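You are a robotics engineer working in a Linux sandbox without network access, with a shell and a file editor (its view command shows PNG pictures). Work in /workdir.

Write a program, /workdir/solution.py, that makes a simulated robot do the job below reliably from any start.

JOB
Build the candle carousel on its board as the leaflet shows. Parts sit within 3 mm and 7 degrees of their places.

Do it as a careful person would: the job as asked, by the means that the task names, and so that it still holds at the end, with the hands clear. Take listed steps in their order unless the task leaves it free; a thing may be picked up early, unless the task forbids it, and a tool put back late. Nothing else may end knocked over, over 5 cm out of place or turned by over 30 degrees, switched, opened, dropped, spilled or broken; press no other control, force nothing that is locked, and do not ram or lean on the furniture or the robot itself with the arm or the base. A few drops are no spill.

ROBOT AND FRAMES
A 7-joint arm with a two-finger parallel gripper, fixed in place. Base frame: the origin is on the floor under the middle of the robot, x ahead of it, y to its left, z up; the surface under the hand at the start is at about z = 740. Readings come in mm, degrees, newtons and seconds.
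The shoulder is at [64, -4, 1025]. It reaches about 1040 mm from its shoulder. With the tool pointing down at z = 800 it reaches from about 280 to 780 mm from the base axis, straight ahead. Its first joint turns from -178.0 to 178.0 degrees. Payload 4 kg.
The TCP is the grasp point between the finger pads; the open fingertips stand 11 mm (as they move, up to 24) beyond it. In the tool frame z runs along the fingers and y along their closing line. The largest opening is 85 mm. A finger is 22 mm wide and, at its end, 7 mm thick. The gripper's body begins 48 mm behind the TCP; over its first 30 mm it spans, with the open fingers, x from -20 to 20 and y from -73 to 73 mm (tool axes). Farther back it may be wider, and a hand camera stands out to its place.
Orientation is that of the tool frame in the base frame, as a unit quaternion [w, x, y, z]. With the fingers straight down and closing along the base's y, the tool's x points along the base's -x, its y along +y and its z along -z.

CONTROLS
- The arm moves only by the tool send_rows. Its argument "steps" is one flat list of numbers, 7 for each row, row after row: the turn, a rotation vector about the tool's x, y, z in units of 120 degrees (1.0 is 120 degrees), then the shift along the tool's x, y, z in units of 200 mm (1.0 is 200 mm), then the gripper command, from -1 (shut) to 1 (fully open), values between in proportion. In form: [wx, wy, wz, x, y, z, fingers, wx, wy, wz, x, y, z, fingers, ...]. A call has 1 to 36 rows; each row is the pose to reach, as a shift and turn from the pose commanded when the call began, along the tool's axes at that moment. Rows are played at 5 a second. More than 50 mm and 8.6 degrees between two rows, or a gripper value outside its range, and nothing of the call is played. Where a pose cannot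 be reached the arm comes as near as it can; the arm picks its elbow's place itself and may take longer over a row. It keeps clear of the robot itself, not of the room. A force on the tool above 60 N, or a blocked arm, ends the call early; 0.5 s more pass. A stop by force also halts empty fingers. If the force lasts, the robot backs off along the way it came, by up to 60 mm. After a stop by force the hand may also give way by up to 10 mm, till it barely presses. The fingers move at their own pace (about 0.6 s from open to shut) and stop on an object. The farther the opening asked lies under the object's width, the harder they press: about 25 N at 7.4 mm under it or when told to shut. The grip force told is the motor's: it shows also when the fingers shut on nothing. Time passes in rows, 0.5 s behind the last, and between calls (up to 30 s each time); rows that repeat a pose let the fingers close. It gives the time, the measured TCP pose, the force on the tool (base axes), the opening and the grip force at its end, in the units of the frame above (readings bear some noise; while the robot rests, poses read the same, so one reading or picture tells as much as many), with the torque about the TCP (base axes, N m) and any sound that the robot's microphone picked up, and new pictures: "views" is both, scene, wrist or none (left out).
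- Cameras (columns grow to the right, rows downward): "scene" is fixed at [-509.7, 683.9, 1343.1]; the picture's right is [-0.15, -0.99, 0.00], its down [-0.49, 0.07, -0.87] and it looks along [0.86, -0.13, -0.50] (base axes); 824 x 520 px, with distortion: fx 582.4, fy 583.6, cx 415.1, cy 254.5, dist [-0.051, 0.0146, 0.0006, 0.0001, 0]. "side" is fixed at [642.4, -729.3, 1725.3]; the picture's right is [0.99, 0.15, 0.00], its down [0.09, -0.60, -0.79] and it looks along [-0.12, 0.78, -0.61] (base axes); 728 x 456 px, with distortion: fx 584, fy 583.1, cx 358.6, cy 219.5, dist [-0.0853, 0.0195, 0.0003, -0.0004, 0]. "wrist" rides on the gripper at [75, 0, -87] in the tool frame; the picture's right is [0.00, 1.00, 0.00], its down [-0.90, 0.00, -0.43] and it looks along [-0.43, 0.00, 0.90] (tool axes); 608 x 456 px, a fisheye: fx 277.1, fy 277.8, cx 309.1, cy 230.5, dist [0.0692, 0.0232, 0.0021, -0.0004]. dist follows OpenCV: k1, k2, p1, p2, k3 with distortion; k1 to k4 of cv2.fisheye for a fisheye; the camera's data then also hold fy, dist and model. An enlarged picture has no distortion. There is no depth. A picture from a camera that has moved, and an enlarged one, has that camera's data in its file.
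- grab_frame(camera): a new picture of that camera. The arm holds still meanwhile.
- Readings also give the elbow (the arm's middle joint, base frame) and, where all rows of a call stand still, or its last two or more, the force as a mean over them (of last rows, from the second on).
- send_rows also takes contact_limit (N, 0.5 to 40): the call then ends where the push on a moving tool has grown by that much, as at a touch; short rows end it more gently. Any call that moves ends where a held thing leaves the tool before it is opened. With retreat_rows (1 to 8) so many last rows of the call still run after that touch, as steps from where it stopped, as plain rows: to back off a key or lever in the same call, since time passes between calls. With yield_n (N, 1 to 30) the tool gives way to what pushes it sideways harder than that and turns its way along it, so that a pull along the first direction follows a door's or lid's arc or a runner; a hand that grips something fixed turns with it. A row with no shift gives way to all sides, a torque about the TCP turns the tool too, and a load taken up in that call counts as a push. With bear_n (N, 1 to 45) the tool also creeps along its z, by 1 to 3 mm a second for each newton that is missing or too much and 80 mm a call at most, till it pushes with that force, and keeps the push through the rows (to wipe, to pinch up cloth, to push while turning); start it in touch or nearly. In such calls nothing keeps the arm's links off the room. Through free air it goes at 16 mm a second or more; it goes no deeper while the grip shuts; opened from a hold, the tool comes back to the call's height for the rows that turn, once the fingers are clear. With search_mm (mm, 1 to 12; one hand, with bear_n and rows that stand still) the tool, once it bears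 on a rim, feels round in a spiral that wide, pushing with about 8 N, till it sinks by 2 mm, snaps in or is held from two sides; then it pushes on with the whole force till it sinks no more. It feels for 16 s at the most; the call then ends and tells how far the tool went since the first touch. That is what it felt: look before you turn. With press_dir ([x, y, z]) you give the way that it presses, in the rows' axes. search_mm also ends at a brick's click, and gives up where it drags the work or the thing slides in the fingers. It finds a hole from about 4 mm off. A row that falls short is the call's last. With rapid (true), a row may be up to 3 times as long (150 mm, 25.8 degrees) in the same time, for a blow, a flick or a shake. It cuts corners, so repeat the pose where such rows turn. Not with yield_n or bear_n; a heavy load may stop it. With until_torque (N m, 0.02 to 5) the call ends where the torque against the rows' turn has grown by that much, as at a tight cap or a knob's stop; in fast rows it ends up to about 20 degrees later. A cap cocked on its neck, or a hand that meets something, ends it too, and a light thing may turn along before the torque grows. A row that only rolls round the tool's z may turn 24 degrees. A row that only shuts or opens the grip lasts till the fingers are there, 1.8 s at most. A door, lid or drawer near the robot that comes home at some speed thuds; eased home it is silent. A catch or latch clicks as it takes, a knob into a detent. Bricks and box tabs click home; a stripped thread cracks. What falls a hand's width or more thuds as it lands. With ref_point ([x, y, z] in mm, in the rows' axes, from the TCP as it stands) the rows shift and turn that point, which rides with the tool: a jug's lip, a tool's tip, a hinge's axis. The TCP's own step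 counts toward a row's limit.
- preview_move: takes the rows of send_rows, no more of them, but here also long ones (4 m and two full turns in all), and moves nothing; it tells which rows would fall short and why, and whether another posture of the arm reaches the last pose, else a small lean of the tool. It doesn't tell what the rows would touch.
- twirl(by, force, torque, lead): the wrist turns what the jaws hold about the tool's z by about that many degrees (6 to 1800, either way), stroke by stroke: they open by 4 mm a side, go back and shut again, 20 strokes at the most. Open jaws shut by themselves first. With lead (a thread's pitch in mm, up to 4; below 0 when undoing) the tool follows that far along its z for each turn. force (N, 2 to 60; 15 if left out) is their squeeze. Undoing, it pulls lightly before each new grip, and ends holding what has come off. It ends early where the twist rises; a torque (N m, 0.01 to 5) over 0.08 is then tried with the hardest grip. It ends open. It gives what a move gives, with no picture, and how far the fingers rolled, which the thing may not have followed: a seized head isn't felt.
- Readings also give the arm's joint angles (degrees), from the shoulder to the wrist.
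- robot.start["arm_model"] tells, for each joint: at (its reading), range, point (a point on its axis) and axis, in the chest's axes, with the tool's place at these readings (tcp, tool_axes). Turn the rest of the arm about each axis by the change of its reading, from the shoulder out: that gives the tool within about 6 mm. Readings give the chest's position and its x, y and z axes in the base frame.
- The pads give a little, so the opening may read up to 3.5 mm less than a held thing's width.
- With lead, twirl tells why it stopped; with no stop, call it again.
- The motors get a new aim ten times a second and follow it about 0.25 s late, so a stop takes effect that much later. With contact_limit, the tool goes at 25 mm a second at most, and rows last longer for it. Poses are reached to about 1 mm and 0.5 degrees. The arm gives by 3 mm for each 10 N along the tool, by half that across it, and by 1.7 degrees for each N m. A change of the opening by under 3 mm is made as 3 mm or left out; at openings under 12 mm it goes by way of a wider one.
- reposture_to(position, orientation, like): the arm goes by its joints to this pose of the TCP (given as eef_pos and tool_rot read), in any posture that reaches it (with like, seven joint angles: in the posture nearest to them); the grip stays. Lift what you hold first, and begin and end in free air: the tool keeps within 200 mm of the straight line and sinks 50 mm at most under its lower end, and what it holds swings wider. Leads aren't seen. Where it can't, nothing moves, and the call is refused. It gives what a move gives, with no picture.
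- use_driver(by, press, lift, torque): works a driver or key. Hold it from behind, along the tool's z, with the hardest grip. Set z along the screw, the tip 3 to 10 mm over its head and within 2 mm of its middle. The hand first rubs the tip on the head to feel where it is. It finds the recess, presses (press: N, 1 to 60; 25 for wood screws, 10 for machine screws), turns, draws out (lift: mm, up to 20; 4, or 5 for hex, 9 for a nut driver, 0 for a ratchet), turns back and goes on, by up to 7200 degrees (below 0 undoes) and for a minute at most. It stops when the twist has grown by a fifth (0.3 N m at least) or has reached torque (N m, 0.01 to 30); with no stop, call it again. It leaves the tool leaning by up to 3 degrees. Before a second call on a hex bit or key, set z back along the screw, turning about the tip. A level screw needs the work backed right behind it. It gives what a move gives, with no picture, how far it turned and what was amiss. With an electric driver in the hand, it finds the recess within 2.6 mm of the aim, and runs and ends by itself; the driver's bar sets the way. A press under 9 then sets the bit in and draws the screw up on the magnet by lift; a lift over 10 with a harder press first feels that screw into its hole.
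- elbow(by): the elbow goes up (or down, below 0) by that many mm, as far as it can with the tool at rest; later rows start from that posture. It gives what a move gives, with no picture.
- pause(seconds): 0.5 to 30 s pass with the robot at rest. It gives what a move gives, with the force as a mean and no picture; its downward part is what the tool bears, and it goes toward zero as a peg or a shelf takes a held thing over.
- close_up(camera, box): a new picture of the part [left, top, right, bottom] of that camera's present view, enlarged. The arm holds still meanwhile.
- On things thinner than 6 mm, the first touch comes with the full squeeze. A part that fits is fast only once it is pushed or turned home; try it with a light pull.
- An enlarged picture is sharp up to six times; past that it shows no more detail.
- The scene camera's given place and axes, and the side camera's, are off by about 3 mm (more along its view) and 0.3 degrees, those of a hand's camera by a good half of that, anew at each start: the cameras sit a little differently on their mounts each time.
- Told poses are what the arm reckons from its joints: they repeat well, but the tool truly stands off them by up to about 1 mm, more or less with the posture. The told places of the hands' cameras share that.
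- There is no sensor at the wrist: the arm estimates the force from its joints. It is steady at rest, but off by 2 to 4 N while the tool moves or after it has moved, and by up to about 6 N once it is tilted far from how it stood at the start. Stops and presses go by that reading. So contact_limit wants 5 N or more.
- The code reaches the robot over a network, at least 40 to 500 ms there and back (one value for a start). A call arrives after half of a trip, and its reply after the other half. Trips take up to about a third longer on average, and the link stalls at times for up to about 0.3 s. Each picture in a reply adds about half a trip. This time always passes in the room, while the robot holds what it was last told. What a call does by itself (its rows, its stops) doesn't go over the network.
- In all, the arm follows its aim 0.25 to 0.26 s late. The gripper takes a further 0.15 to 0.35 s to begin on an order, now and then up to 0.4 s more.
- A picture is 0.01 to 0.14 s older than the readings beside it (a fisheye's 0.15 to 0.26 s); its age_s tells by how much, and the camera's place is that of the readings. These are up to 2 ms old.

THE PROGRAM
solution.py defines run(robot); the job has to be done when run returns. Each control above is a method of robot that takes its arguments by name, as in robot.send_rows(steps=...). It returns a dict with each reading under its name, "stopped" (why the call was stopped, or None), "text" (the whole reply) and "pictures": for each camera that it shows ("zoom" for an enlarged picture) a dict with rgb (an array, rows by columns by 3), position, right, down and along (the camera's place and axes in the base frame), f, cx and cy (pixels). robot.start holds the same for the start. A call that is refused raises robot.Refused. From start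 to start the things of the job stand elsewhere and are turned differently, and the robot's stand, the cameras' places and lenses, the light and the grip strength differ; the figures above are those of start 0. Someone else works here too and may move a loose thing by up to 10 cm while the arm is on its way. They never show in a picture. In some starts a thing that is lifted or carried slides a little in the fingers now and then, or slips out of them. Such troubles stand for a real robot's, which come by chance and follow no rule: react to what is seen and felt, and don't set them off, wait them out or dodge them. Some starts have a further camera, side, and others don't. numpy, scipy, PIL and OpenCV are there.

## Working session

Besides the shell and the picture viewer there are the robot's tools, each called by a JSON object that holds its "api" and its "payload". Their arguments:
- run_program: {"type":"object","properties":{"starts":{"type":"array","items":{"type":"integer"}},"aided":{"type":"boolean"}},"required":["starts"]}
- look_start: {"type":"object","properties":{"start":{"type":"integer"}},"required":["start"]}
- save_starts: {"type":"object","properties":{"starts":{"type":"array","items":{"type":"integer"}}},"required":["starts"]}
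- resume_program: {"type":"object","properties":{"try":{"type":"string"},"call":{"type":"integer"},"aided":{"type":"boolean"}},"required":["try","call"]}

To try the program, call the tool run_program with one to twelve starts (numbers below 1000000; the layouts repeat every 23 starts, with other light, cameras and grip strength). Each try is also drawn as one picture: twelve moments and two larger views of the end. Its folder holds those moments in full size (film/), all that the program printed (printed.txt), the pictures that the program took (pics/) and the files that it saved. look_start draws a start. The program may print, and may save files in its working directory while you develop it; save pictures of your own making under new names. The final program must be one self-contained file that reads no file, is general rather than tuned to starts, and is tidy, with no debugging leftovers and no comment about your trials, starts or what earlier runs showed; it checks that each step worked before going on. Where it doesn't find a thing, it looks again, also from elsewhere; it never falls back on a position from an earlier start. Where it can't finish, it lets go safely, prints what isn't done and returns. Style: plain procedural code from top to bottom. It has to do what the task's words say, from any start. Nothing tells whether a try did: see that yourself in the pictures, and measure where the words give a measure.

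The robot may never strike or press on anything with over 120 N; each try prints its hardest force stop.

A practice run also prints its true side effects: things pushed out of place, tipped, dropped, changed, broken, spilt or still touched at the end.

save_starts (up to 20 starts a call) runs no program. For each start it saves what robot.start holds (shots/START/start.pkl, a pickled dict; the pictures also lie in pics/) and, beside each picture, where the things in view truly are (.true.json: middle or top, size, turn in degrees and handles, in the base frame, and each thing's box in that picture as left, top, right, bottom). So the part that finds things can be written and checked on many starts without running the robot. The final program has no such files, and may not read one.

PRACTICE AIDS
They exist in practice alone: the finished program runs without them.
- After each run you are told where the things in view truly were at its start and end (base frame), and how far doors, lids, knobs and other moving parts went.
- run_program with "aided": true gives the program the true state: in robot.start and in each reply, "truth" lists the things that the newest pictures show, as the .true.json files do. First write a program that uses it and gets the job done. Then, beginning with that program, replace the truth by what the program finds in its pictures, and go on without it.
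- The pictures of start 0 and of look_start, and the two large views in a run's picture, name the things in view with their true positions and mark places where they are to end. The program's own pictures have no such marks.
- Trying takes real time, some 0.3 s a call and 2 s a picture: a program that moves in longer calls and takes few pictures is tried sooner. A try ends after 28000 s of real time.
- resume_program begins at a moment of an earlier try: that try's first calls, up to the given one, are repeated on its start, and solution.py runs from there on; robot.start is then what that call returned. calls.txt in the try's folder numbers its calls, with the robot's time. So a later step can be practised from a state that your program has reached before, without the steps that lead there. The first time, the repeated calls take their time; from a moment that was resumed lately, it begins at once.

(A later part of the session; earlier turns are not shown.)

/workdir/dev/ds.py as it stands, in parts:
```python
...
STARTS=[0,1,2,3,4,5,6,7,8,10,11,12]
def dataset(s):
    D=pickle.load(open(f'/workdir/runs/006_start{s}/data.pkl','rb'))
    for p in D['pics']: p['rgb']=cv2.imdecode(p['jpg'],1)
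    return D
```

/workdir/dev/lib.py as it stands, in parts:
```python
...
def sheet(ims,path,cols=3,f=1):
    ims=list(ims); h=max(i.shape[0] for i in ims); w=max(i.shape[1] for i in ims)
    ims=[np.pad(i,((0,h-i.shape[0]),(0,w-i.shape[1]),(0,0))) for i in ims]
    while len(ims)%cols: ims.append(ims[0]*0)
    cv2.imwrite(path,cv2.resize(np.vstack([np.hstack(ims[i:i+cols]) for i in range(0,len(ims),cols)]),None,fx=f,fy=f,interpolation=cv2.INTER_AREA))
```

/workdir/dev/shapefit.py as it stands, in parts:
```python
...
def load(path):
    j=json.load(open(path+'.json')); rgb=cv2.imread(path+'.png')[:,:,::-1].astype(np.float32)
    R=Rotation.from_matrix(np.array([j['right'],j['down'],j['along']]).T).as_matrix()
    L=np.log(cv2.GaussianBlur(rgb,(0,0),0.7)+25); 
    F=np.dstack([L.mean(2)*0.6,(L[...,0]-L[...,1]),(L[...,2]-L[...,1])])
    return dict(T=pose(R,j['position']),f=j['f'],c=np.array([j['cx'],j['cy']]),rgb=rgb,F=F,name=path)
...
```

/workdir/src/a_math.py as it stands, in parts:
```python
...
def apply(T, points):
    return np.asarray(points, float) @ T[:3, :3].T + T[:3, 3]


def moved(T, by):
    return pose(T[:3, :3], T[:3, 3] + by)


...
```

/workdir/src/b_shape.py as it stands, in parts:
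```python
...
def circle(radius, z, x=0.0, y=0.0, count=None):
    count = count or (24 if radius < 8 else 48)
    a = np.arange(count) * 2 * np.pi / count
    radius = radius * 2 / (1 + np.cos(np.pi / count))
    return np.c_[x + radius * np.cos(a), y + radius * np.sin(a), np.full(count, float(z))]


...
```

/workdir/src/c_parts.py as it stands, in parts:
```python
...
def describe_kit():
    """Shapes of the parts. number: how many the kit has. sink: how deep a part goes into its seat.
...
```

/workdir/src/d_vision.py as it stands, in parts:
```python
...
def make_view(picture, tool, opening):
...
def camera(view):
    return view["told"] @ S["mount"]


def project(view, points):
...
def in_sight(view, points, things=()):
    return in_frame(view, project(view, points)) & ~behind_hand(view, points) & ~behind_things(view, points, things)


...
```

```bash
cd /workdir; cat dev/lib.py dev/t_det.py dev/ds.py dev/cap1.py dev/cap2.py mont.py ls_truth.py; ls runs v
```

```text
import sys,time,pickle
sys.path.insert(0,'/workdir/dev')
VERB=[0]
def log(*a):
    if VERB[0]: print(*a)
for f in ('a_math','b_shape','c_parts','d_vision'): exec(compile(open(f'/workdir/src/{f}.py').read(),f,'exec'))
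from ds import *
S['mount']=np.eye(4); S['grey']=np.float32([180,180,180])
def draw(view,things,scale=1):
    im=cv2.resize(view['levels'][0][:,:,::-1],None,fx=scale,fy=scale,interpolation=cv2.INTER_CUBIC).copy()
    for t in things:
        rows=seen_outline(t['kind'],t['T'],view,[o for o in things if o is not t],300)
        for u in project(view,apply(t['T'],rows[:,:3])): cv2.circle(im,tuple((((u+.5)*scale-.5)*16).astype(int).tolist()),8,(255,0,255) if t.get('score',1)>.6 else (0,255,255),-1,cv2.LINE_AA,4)
        u=project(view,apply(t['T'],t['kind']['shape']['middle']))*scale
        if 'score' in t and abs(u).max()<3000: cv2.putText(im,f"{t['kind']['name'][:4]} {t['score']:.2f}",(int(u[0]),int(u[1])),0,.4,(0,0,0),1,cv2.LINE_AA)
    return im
def sheet(ims,path,cols=3,f=1):
    ims=list(ims); h=max(i.shape[0] for i in ims); w=max(i.shape[1] for i in ims)
    ims=[np.pad(i,((0,h-i.shape[0]),(0,w-i.shape[1]),(0,0))) for i in ims]
    while len(ims)%cols: ims.append(ims[0]*0)
    cv2.imwrite(path,cv2.resize(np.vstack([np.hstack(ims[i:i+cols]) for i in range(0,len(ims),cols)]),None,fx=f,fy=f,interpolation=cv2.INTER_AREA))
exec(open('/workdir/dev/lib.py').read())
np.set_printoptions(suppress=True,precision=1,linewidth=250)
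describe_kit(); K=S['kinds']
COUNT=dict(hub=1,post=2,tealight=4,turntable=1,tree=3,beam=1,spindle=1,vane=6)
ims=[]
for s in ([int(a) for a in sys.argv[1:]] or STARTS):
    D=dataset(s); S['mount']=np.eye(4)
    V=lambda tag:[make_view(p,p['tool'],p['opening']) for p in D['pics'] if p['tag']==tag]
    base=dict(kind=K['base'],T=moved(D['B'],[0,0,769]),seat=0); calibrate(base,V('base')); B=base['T']; vs=V('survey')
    things=[base,dict(kind=K['racks'],T=B,seat=0)]
    def allowed(X): Y=apply(inverse(B),X); return (abs(Y[:,0]-20)<480)&(Y[:,1]>-205)&(Y[:,1]<300)
    G=dict(post=[B@shift(x,116,-9) for x in(170,235,300)],vane=[B@shift(-125.7-46*k,35,-1.5)@turn('z',90)@turn('y',2) for k in range(6)])
    line=f'{s}: '
    for n,c in COUNT.items():
        t=time.time(); r=detect(K[n],vs,things,allowed,B[2,3]-18,G.get(n,())); things+=r[:c]
        tr=[x['centre'] for x in D['truth'].values() if x['name'].endswith(n)]
        line+=f'{n}[{time.time()-t:.0f}s]'
        for i,x in enumerate(r[:c+1]):
            m=apply(x['T'],K[n]['shape']['middle']); e=min(np.linalg.norm(m-q) for q in tr)
            line+=('|' if i==c else ' ')+f"{x['score']:.2f}"+(f'({e:.0f})' if e>2.5 and not(n=='vane' and e>40) and i<c else '')
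        line+=' MISSING'*(c-len(r))+'; '
    print(line,flush=True)
    sheet([draw(v,things[2:])[:300] for v in vs],f'v/det{s}.png',3)
import pickle,cv2,numpy as np
STARTS=[0,1,2,3,4,5,6,7,8,10,11,12]
def dataset(s):
    D=pickle.load(open(f'/workdir/runs/006_start{s}/data.pkl','rb'))
    for p in D['pics']: p['rgb']=cv2.imdecode(p['jpg'],1)
    return D
import pickle
for f in ('a_math','e_arm'): exec(open(f'/workdir/src/{f}.py').read())
S={}
QUIET=('time','eef_pos','tool_rot','wrist_force','mean force','moment','opening','grasp_force','joint angles','elbow','chest position','chest axes',"joints allow a turn about the tool's z of")
LOG=open('log.txt','w')
def log(*a): print(*a,file=LOG,flush=True)
def down(p,az,tilt=0):
    """tool x toward az, fingers leaning toward az by tilt"""
    return shift(*p)@turn('z',az)@turn('y',-tilt)@turn('x',180)
def go(T,rest=3,**kw):
    if ease(T)<0: log('unreach',T[:3,3],joints_for(T)); return False
    return play(paced(sweep(S['aim'],T),45)+[T]*rest,**kw)
def run(robot):
    S['robot']=robot; take_reading(robot.start); S['aim']=S['tool']; S['width']=85; learn_arm(); log(S['arm'],joints_for(S['tool']),tool_for(joints_for(S['tool']))-S['tool'])
    th=robot.start['truth']; P=[t['centre'] for t in th if 'post' in t['name']]; yaw=-45 if [t['yaw'] for t in th if 'post' in t['name']][0]>-60 else -90
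    B=shift(*np.mean(P,0)[:2],0)@turn('z',yaw)@shift(-202.5,-116,0)
    D=dict(B=B,truth={},pics=[])
    def keep(tag,r):
        for t in r.get('truth',[]): D['truth'][(t['name'],tuple(t['centre']))]=t
        for k,p in r['pictures'].items():
            q={a:b for a,b in p.items() if a!='rgb'}; q.update(tag=tag,cam=k,tool=S['tool'],opening=S['reading']['opening'],jpg=cv2.imencode('.png',p['rgb'])[1]); D['pics'].append(q)
    def zoom(tag,box): keep(tag,robot.close_up(camera='wrist',box=box))
    keep('start',robot.start)
    # fingers
    zoom('open',[170,215,450,400])
    set_fingers(0,5); zoom('shut',[259,235,359,335])
    set_fingers(45,4); zoom('half',[219,225,399,345])
    set_fingers(85,3)
    b=B[:3,3]; az=heading(b-[60,0,0])
    for i,(x,y) in enumerate([(0,-60),(-150,-110),(-320,-110),(-300,60),(-100,60),(150,130),(380,110),(380,-100),(170,-110)]):
        c=apply(B,[x,y,0]); a=heading(c-[60,0,0]); r=np.hypot(c[0]-60,c[1]); u=unit(c-[60,0,0])
        for tilt in (0,10,20,30,40):
            T=down(np.array([60,0,0])+u*max(r-75-tilt*3,330)+[0,0,975],a,tilt)
            if ease(T)>3: break
        if go(T,views='wrist'): keep('survey',S['reading'])
    for da,tilt in ((0,0),(-90,20),(90,20),(150,0)):
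        T=down(b+[0,0,930],az+da,tilt); T=moved(T,(b+[0,0,768]-T[:3,3]-T[:3,2]*(162/np.cos(np.radians(tilt)))))
        T=moved(T,-T[:3,0]*15)
        if go(T,rest=4):
            zoom('base',[189,110,429,350])
    pickle.dump(D,open('data.pkl','wb'))
exec(open('/workdir/dev/cap1.py').read().split('def run')[0])
def pix(p,X):
    R=np.array([p['right'],p['down'],p['along']]).T; Y=(np.array(X,float)-p['position'])@R
    if p.get('model')=='fisheye':
        return cv2.fisheye.distortPoints((Y[:2]/Y[2]).reshape(1,1,2),np.array([[p['f'],0,p['cx']],[0,p['fy'],p['cy']],[0,0,1]]),np.array(p['dist']))[0,0]
    return p['f']*Y[:2]/Y[2]+[p['cx'],p['cy']]
def run(robot):
    S['robot']=robot; take_reading(robot.start); S['aim']=S['tool']; S['width']=85; learn_arm()
    sc=robot.start['pictures']['scene']; D=[]
    def zoom(cam,X,h,tag):
        p=sc if cam=='scene' else robot.grab_frame(camera='wrist')['pictures']['wrist']
        u=pix(p,X); H,W=p['rgb'].shape[:2]; w=h*(W/H if cam=='scene' else 1)
        u=np.clip(u,[w+1,h+1],[W-w-1,H-h-1])
        z=robot.close_up(camera=cam,box=[int(u[0]-w),int(u[1]-h),int(u[0]+w),int(u[1]+h)])['pictures']['zoom']
        z=dict(z); z.update(tag=tag,tool=S['tool'],opening=S['reading']['opening']); D.append(z)
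    th=robot.start['truth']; tt=[t for t in th if 'turnt' in t['name']][0]; hub=[t for t in th if 'hub' in t['name']][0]
    if tt['tilt']>10:
        go(down([330,690,1000],60,62),rest=4)
        c=np.array([448,918,875.]); e=np.array([.85,-.526,0]); up=unit([80,124,270.])
        zoom('wrist',c,170,'leaf')
        zoom('wrist',c+e*55-up*100,50,'leaf')
        zoom('wrist',c-e*55-up*100,50,'leaf')
        zoom('wrist',c+e*160,50,'leaf')
        zoom('wrist',c+e*55,50,'leaf')
        zoom('wrist',c+e*55+up*80,50,'leaf')
        zoom('wrist',c+e*160+up*80,50,'leaf')
        go(down([250,500,1050],60,0))
        # silhouettes
        P=np.array([60,560,1040.]); v=unit(P+[0,0,60]-sc['position']); az=heading(v); 
        el=np.degrees(np.arcsin(-v[2]))
        for k,(a,ws) in enumerate(((0,(85,45,20,0)),(90,(85,0)))):
            T=shift(*P)@turn('z',az)@turn('y',el)@turn('z',a)@turn('x',180)
            log(ease(T),joints_for(T))
            go(T,rest=4)
            for w in ws:
                set_fingers(w,2); zoom('scene',P+[0,0,85],130,f'sil{a}_{w}')
    else:
        for t,dz,w in ((tt,16,40),(hub,2,40)):
            c=np.array(t['centre'],float); az=heading(c-[60,0,0])
            set_fingers(w,1); go(down(c+[0,0,150],az)); move(down(c+[0,0,dz+12],az),20,rest=2,contact_limit=15); G=S['aim']; set_fingers(0,2)
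            move(down(c+[0,0,200],az),20,rest=3)
            zoom('wrist',S['tool'][:3,3]+[0,0,-20],100,'held')
            P=np.array([60,560,1100.]); v=unit(P-sc['position']); a=heading(v); el=np.degrees(np.arcsin(-v[2]))
            for tilt in (0,45):
                T=shift(*P)@turn('z',a)@turn('y',el+tilt)@turn('z',90)@turn('x',180)
                log(ease(T),joints_for(T)); go(T,rest=4); zoom('scene',apply(T,[0,0,20]),55,'under')
            go(down(c+[0,0,200],az)); move(moved(G,[0,0,1]),20,rest=2); set_fingers(50,2); move(down(c+[0,0,200],az),30)
        P=[t['centre'] for t in th if 'post' in t['name']]; B=shift(*np.mean(P,0)[:2],0)@turn('z',-45)@shift(-202.5,-116,0)
        set_fingers(0,2)
        for x,y,z in ((202,32,764),(290,-55,768),(50,50,763),(20,-35,768),(-100,-100,752)):
            c=apply(B,[x,y,z]); az=heading(c-[60,0,0])
            if x==50: az=0
            go(down(c+[0,0,215],az)); move(down(c+[0,0,45],az),30,rest=2); move(down(c+[0,0,10],az),2,contact_limit=8); f=take_reading(robot.pause(seconds=0.5)); print(x,y,S['tool'][:3,3],f['wrist_force']); move(down(c+[0,0,215],az),30)
    pickle.dump(D,open('data.pkl','wb'))
import sys
from PIL import Image, ImageDraw
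out,cols,size=sys.argv[1],int(sys.argv[2]),int(sys.argv[3]); fs=sys.argv[4:]
ims=[Image.open(f).convert('RGB') for f in fs]
ims=[i.resize((size,int(size*i.height/i.width)),Image.LANCZOS) if i.width!=size else i for i in ims]
h=max(i.height for i in ims)
W=Image.new('RGB',(cols*size,h*((len(ims)+cols-1)//cols)))
for k,(f,i) in enumerate(zip(fs,ims)):
    ImageDraw.Draw(i).text((3,3),f.split('/')[-1],fill=(255,255,0))
    W.paste(i,((k%cols)*size,(k//cols)*h))
W.save(out)
import json,glob,pickle,sys
for s in range(23):
    T={}
    try: st=pickle.load(open(f'shots/{s}/start.pkl','rb'))
    except Exception as e: continue
    for f in glob.glob(f'shots/{s}/pics/*.true.json'):
        for t in json.load(open(f))['things']:
            T[(t['name'],tuple(t['centre']))]=t
    print('---',s,st['eef_pos'],st['tool_rot'],st['chest position'],list(st['pictures']))
    for k in sorted(T):
        t=T[k]; print('   ',t['name'][-9:].rjust(9),[int(x) for x in t['centre']],[int(x) for x in t['size']],'yaw',t['yaw'],'tilt',t['tilt'])
runs:
002_start0
003_start0
004_start0
004_start14
005_start0
005_start1
006_start0
006_start1
006_start10
006_start11
006_start12
006_start2
006_start3
006_start4
006_start5
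006_start6
006_start7
006_start8
007_start0
007_start1

v:
a.png
b.png
c.png
det0.png
det1.png
det10.png
det11.png
det12.png
det2.png
det3.png
det4.png
det5.png
det6.png
det7.png
det8.png
s.png
sc0.png
sc12.png
sc18.png
sc6.png
```

View /workdir/start0/pics/000_scene.png

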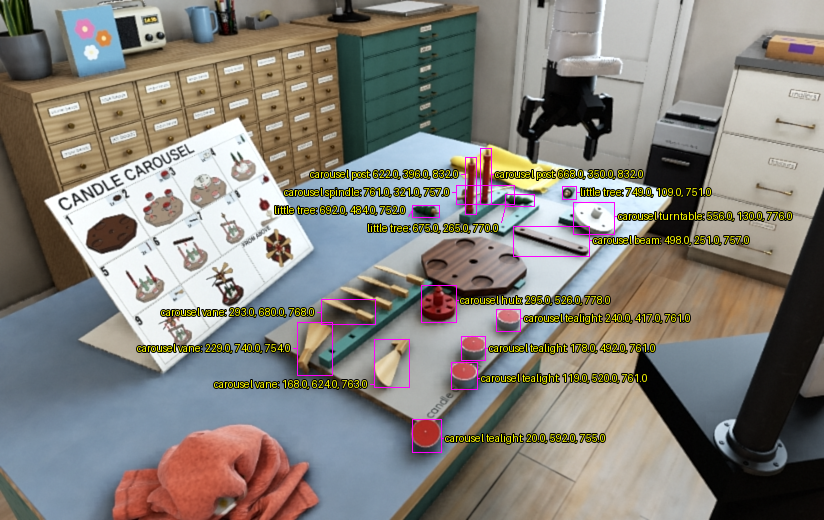

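View /workdir/start0/pics/000_side.png

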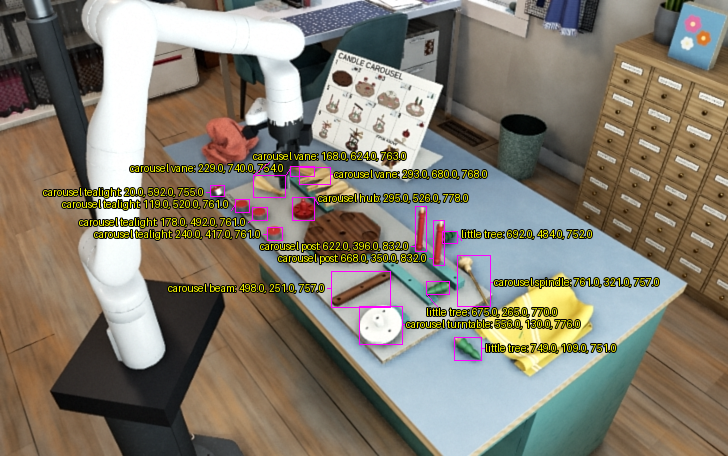

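View /workdir/start0/pics/000_wrist.png

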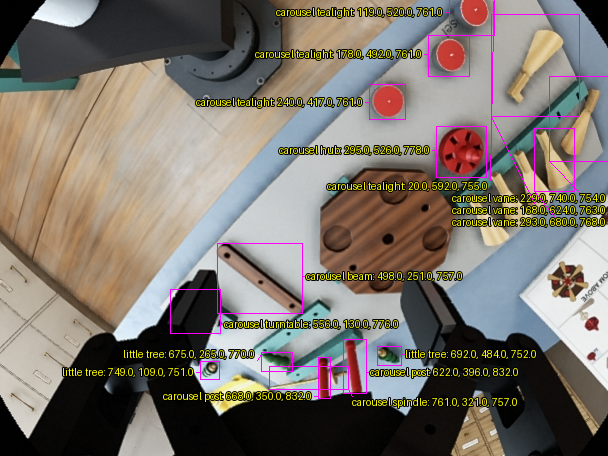

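```bash
cd /workdir; cat > dev/ls2.py <<'E'
import json,glob,pickle,sys,numpy as np
for s in range(20):
    T={}
    st=pickle.load(open(f'shots/{s}/start.pkl','rb'))
    for f in glob.glob(f'shots/{s}/pics/*.true.json'):
        for t in json.load(open(f))['things']:
            T[(t['name'],tuple(t['centre']))]=t
    line=f'{s}: '
    for n in ('turntable','hub','beam','spindle','tree','tealight','post','vane'):
        L=[t for k,t in T.items() if n in k[0]]
        line+=n[:4]+' '+' '.join(f"r{np.hypot(t['centre'][0]-64,t['centre'][1]):.0f}z{t['centre'][2]-700:.0f}t{t['tilt']:.0f}" for t in L if not(n=='tealight' and t['tilt']<3) and not (n=='post' and t['tilt']<3))+'; '
    print(line)
E
python dev/ls2.py
```

```text
0: turn r509z76t20; hub r574z78t0; beam r501z57t0; spin r767z57t88; tree r694z51t97 r793z52t96 r666z70t78; teal r594z55t22; post ; vane r758z54t15 r633z63t79 r718z68t2; 
1: turn r410z75t0; hub r459z78t0; beam r425z57t0; spin r755z52t84; tree r724z52t96 r594z89t0 r568z89t0; teal r312z57t32; post ; vane r652z68t2 r627z68t2 r605z68t2; 
2: turn r443z76t3; hub r433z78t0; beam r290z57t0; spin r514z69t88; tree r622z77t0 r430z51t97 r314z89t0; teal r529z56t30 r711z55t23; post ; vane r664z68t2 r633z68t2 r595z55t33; 
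3: turn r503z76t3; hub r395z78t0; beam r385z57t0; spin r572z84t103; tree r613z89t0 r560z73t63 r526z69t79; teal r383z56t28 r250z57t30 r215z56t28; post ; vane r569z68t2 r545z68t2 r453z63t79; 
4: turn r554z76t20; hub r551z78t0; beam r467z57t0; spin r792z57t88; tree r714z52t96 r486z89t0 r610z89t0; teal r481z58t37 r397z57t31; post ; vane r589z63t79 r716z68t2 r696z68t2; 
5: turn r424z76t20; hub r410z78t0; beam r388z57t0; spin r571z64t84; tree r581z89t0 r587z89t0 r484z68t82; teal r389z55t25; post ; vane r569z68t2 r545z68t2 r524z68t2; 
6: turn r399z75t0; hub r495z78t0; beam r406z57t0; spin r521z69t88; tree r642z77t0 r566z51t97 r612z89t0; teal r499z55t25; post ; vane r680z68t2 r653z68t2 r485z63t79; 
7: turn r578z76t4; hub r434z78t0; beam r492z57t0; spin r589z69t88; tree r826z52t96 r755z89t0 r521z89t0; teal r336z56t26; post ; vane r669z68t2 r649z68t2 r632z68t2; 
8: turn r537z76t5; hub r508z78t0; beam r386z57t0; spin r763z57t89; tree r709z77t0 r518z89t0 r610z89t0; teal r424z56t27; post ; vane r544z46t33 r696z68t2 r673z68t2; 
9: turn r553z75t0; hub r577z78t0; beam r461z57t0; spin r678z64t84; tree r482z89t0 r587z89t0 r774z77t0; teal r555z56t29; post ; vane r763z68t2 r739z68t2 r718z68t2; 
10: turn r633z76t2; hub r504z78t0; beam r476z57t0; spin r758z57t88; tree r734z77t0 r522z89t0 r611z89t0; teal r393z55t25; post ; vane r463z54t32 r649z68t2 r631z68t2; 
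11: turn r496z76t2; hub r588z78t0; beam r476z57t0; spin r584z64t84; tree r683z89t0 r818z51t97 r773z77t0; teal ; post ; vane r796z62t79 r668z55t29 r718z68t2; 
12: turn r560z76t4; hub r475z78t0; beam r401z57t0; spin r720z52t84; tree r755z77t0 r686z89t0 r687z77t0; teal r293z57t31; post ; vane r688z53t28 r390z50t7 r585z68t2; 
13: turn r507z63t0; hub r544z78t0; beam r454z57t0; spin r708z59t79; tree r623z89t0 r392z77t0 r550z89t0; teal r467z55t23 r428z56t27; post ; vane r721z68t2 r696z68t2 r673z68t2; 
14: turn r392z76t3; hub r466z78t0; beam r387z57t0; spin r564z64t84; tree r498z89t0 r540z89t0 r721z51t97; teal r450z56t26; post ; vane r668z68t2 r641z68t2 r556z63t79; 
15: turn r528z76t3; hub r544z78t0; beam r438z57t0; spin r710z57t89; tree r471z89t0 r804z51t97 r615z89t0; teal r347z55t23 r389z56t29; post ; vane r721z68t2 r696z68t2 r624z57t34; 
16: turn r436z75t0; hub r418z78t0; beam r361z57t0; spin r520z57t88; tree r655z52t96 r359z89t0 r569z89t0; teal ; post ; vane r598z68t2 r571z68t2 r518z53t37; 
17: turn r539z76t3; hub r345z74t19; beam r395z57t0; spin r475z69t88; tree r406z89t0 r773z52t96 r377z89t0; teal ; post ; vane r750z68t2 r723z68t2 r697z68t2; 
18: turn r477z76t3; hub r471z78t0; beam r335z57t0; spin r686z52t84; tree r730z51t97 r457z89t0 r540z89t0; teal ; post ; vane r711z68t2 r683z68t2 r656z68t2; 
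19: turn r551z76t20; hub r568z78t0; beam r516z57t0; spin r627z67t86; tree r813z77t0 r703z89t0 r787z57t116; teal r479z55t24; post ; vane r736z68t2 r700z63t79 r597z63t79; 
```

View /workdir/v/det3.png

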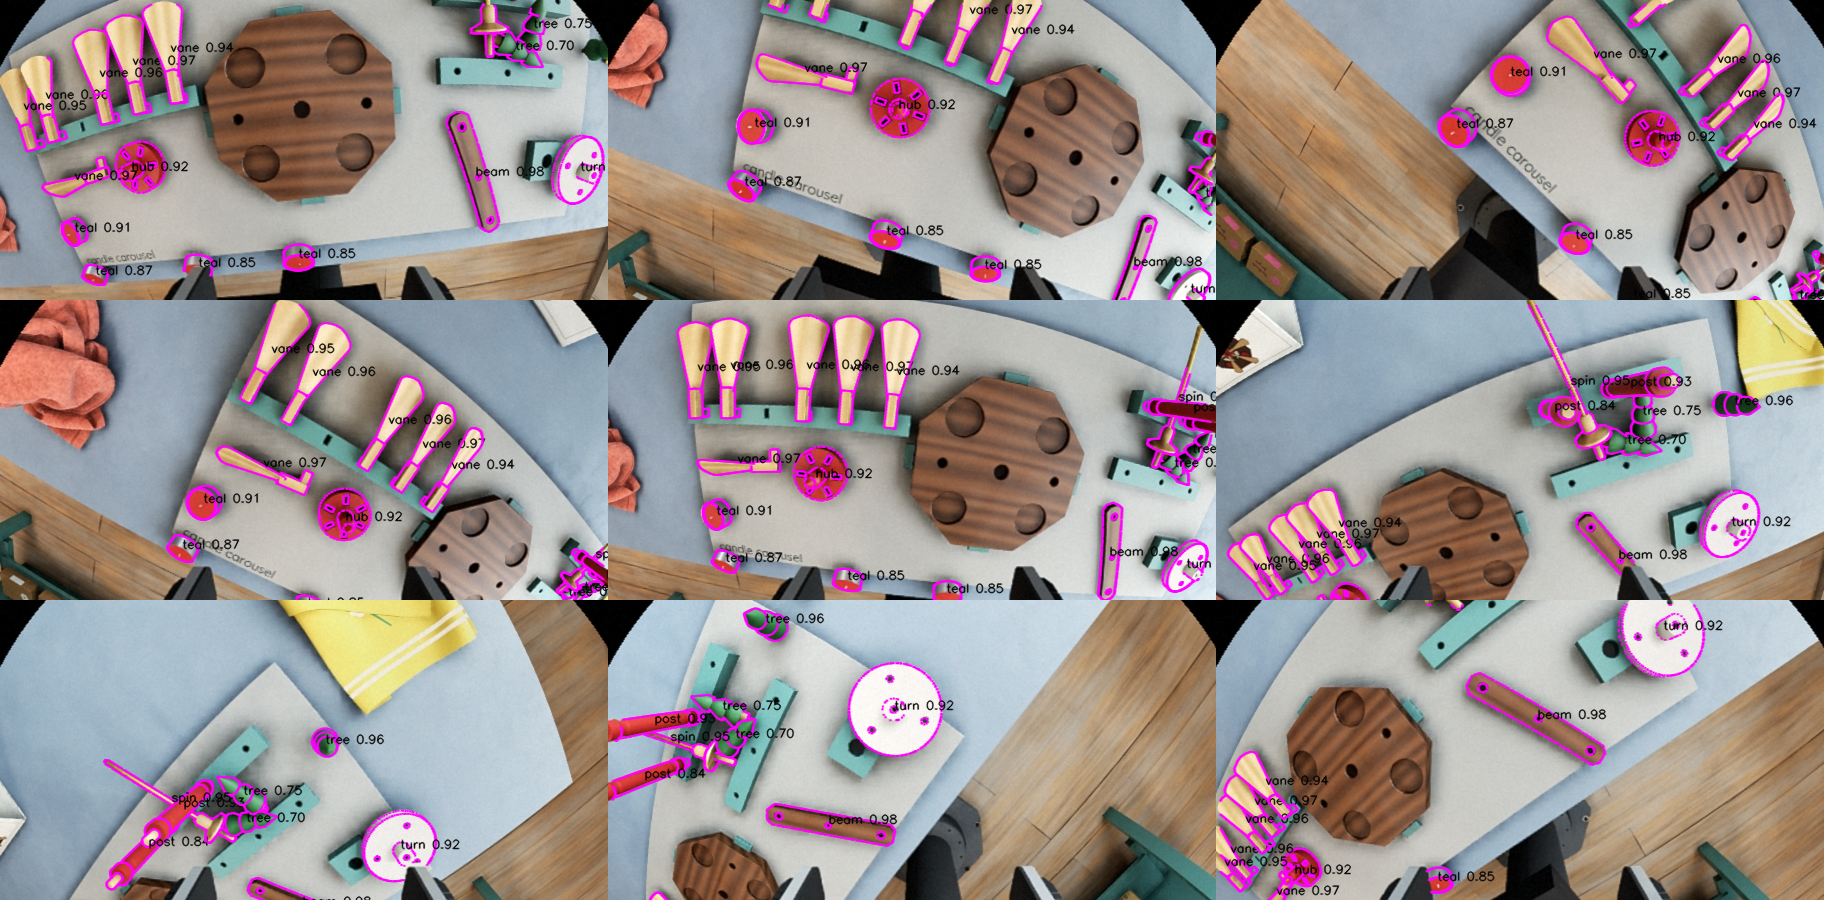

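```bash
cd /workdir; cat > dev/t_wb.py <<'E'
exec(open('/workdir/dev/lib.py').read())
np.set_printoptions(suppress=True,precision=2,linewidth=250)
describe_kit(); K=S['kinds']
ims=[];ims2=[]
for s in STARTS:
    D=dataset(s); B=moved(D['B'],[0,0,770])
    V=lambda tag:[make_view(p,p['tool'],p['opening']) for p in D['pics'] if p['tag']==tag and p['cam']!='scene' and p['cam']!='side']
    out=[]
    for v in V('start')+V('base')[:1]+V('survey')[::3]:
        X=apply(B,np.vstack([circle(r,-18,count=60) for r in (110,120,135)])); X=X[in_sight(v,X)]
        p=project(v,X).round().astype(int); out.append(np.median(v['levels'][0][p[:,1],p[:,0]],0))
    print(s,*[o.astype(int) for o in out], out[2]/out[2].mean())
    vs=V('survey')
    gx,gy=np.meshgrid(np.arange(-650,650,4.),np.arange(480,-260,-4.)); X=apply(B,np.c_[gx.ravel(),gy.ravel(),np.full(gx.size,-30)])
    best=np.full(len(X),1e9); col=np.zeros((len(X),3),np.uint8)
    for v in vs:
        d=np.linalg.norm(X-camera(v)[:3,3],axis=1)+1e9*~in_sight(v,X); m=d<best; best[m]=d[m]
        p=project(v,X[m]).round().astype(int); col[m]=v['levels'][0][p[:,1],p[:,0]]
    ims.append(cv2.resize(col.reshape(*gx.shape,3)[:,:,::-1],None,fx=1.5,fy=1.5))
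sheet(ims,'v/a.png',3)
E
python dev/t_wb.py
```

```text
0 [176 179 178] [164 167 167] [172 175 175] [176 174 173] [159 148 144] [0.99 1.01 1.  ]
1 [212 202 190] [215 210 200] [217 208 199] [185 176 164] [220 204 194] [1.04 1.   0.96]
2 [181 183 178] [149 151 151] [188 190 187] [186 186 180] [154 138 132] [1.   1.01 0.99]
3 [165 167 161] [165 167 162] [178 178 171] [186 183 178] [188 182 173] [1.01 1.01 0.97]
4 [166 162 156] [165 163 156] [172 162 160] [176 165 154] [167 166 157] [1.04 0.98 0.97]
5 [154 155 153] [166 167 165] [172 172 170] [162 161 159] [200 197 193] [1.   1.01 0.99]
6 [157 162 166] [168 175 177] [166 168 173] [162 168 174] [181 171 160] [0.98 0.99 1.02]
7 [189 196 195] [163 169 169] [188 193 193] [193 191 190] [179 165 149] [0.98 1.01 1.01]
8 [184 179 174] [192 187 186] [195 194 191] [185 178 173] [178 162 149] [1.01 1.   0.99]
10 [174 170 160] [189 188 178] [179 182 172] [161 155 146] [183 181 169] [1.01 1.02 0.97]
11 [181 181 177] [193 195 192] [194 195 193] [175 172 163] [162 144 135] [1.   1.01 0.99]
12 [187 198 199] [158 170 173] [173 185 188] [190 197 196] [179 183 180] [0.95 1.02 1.03]
```

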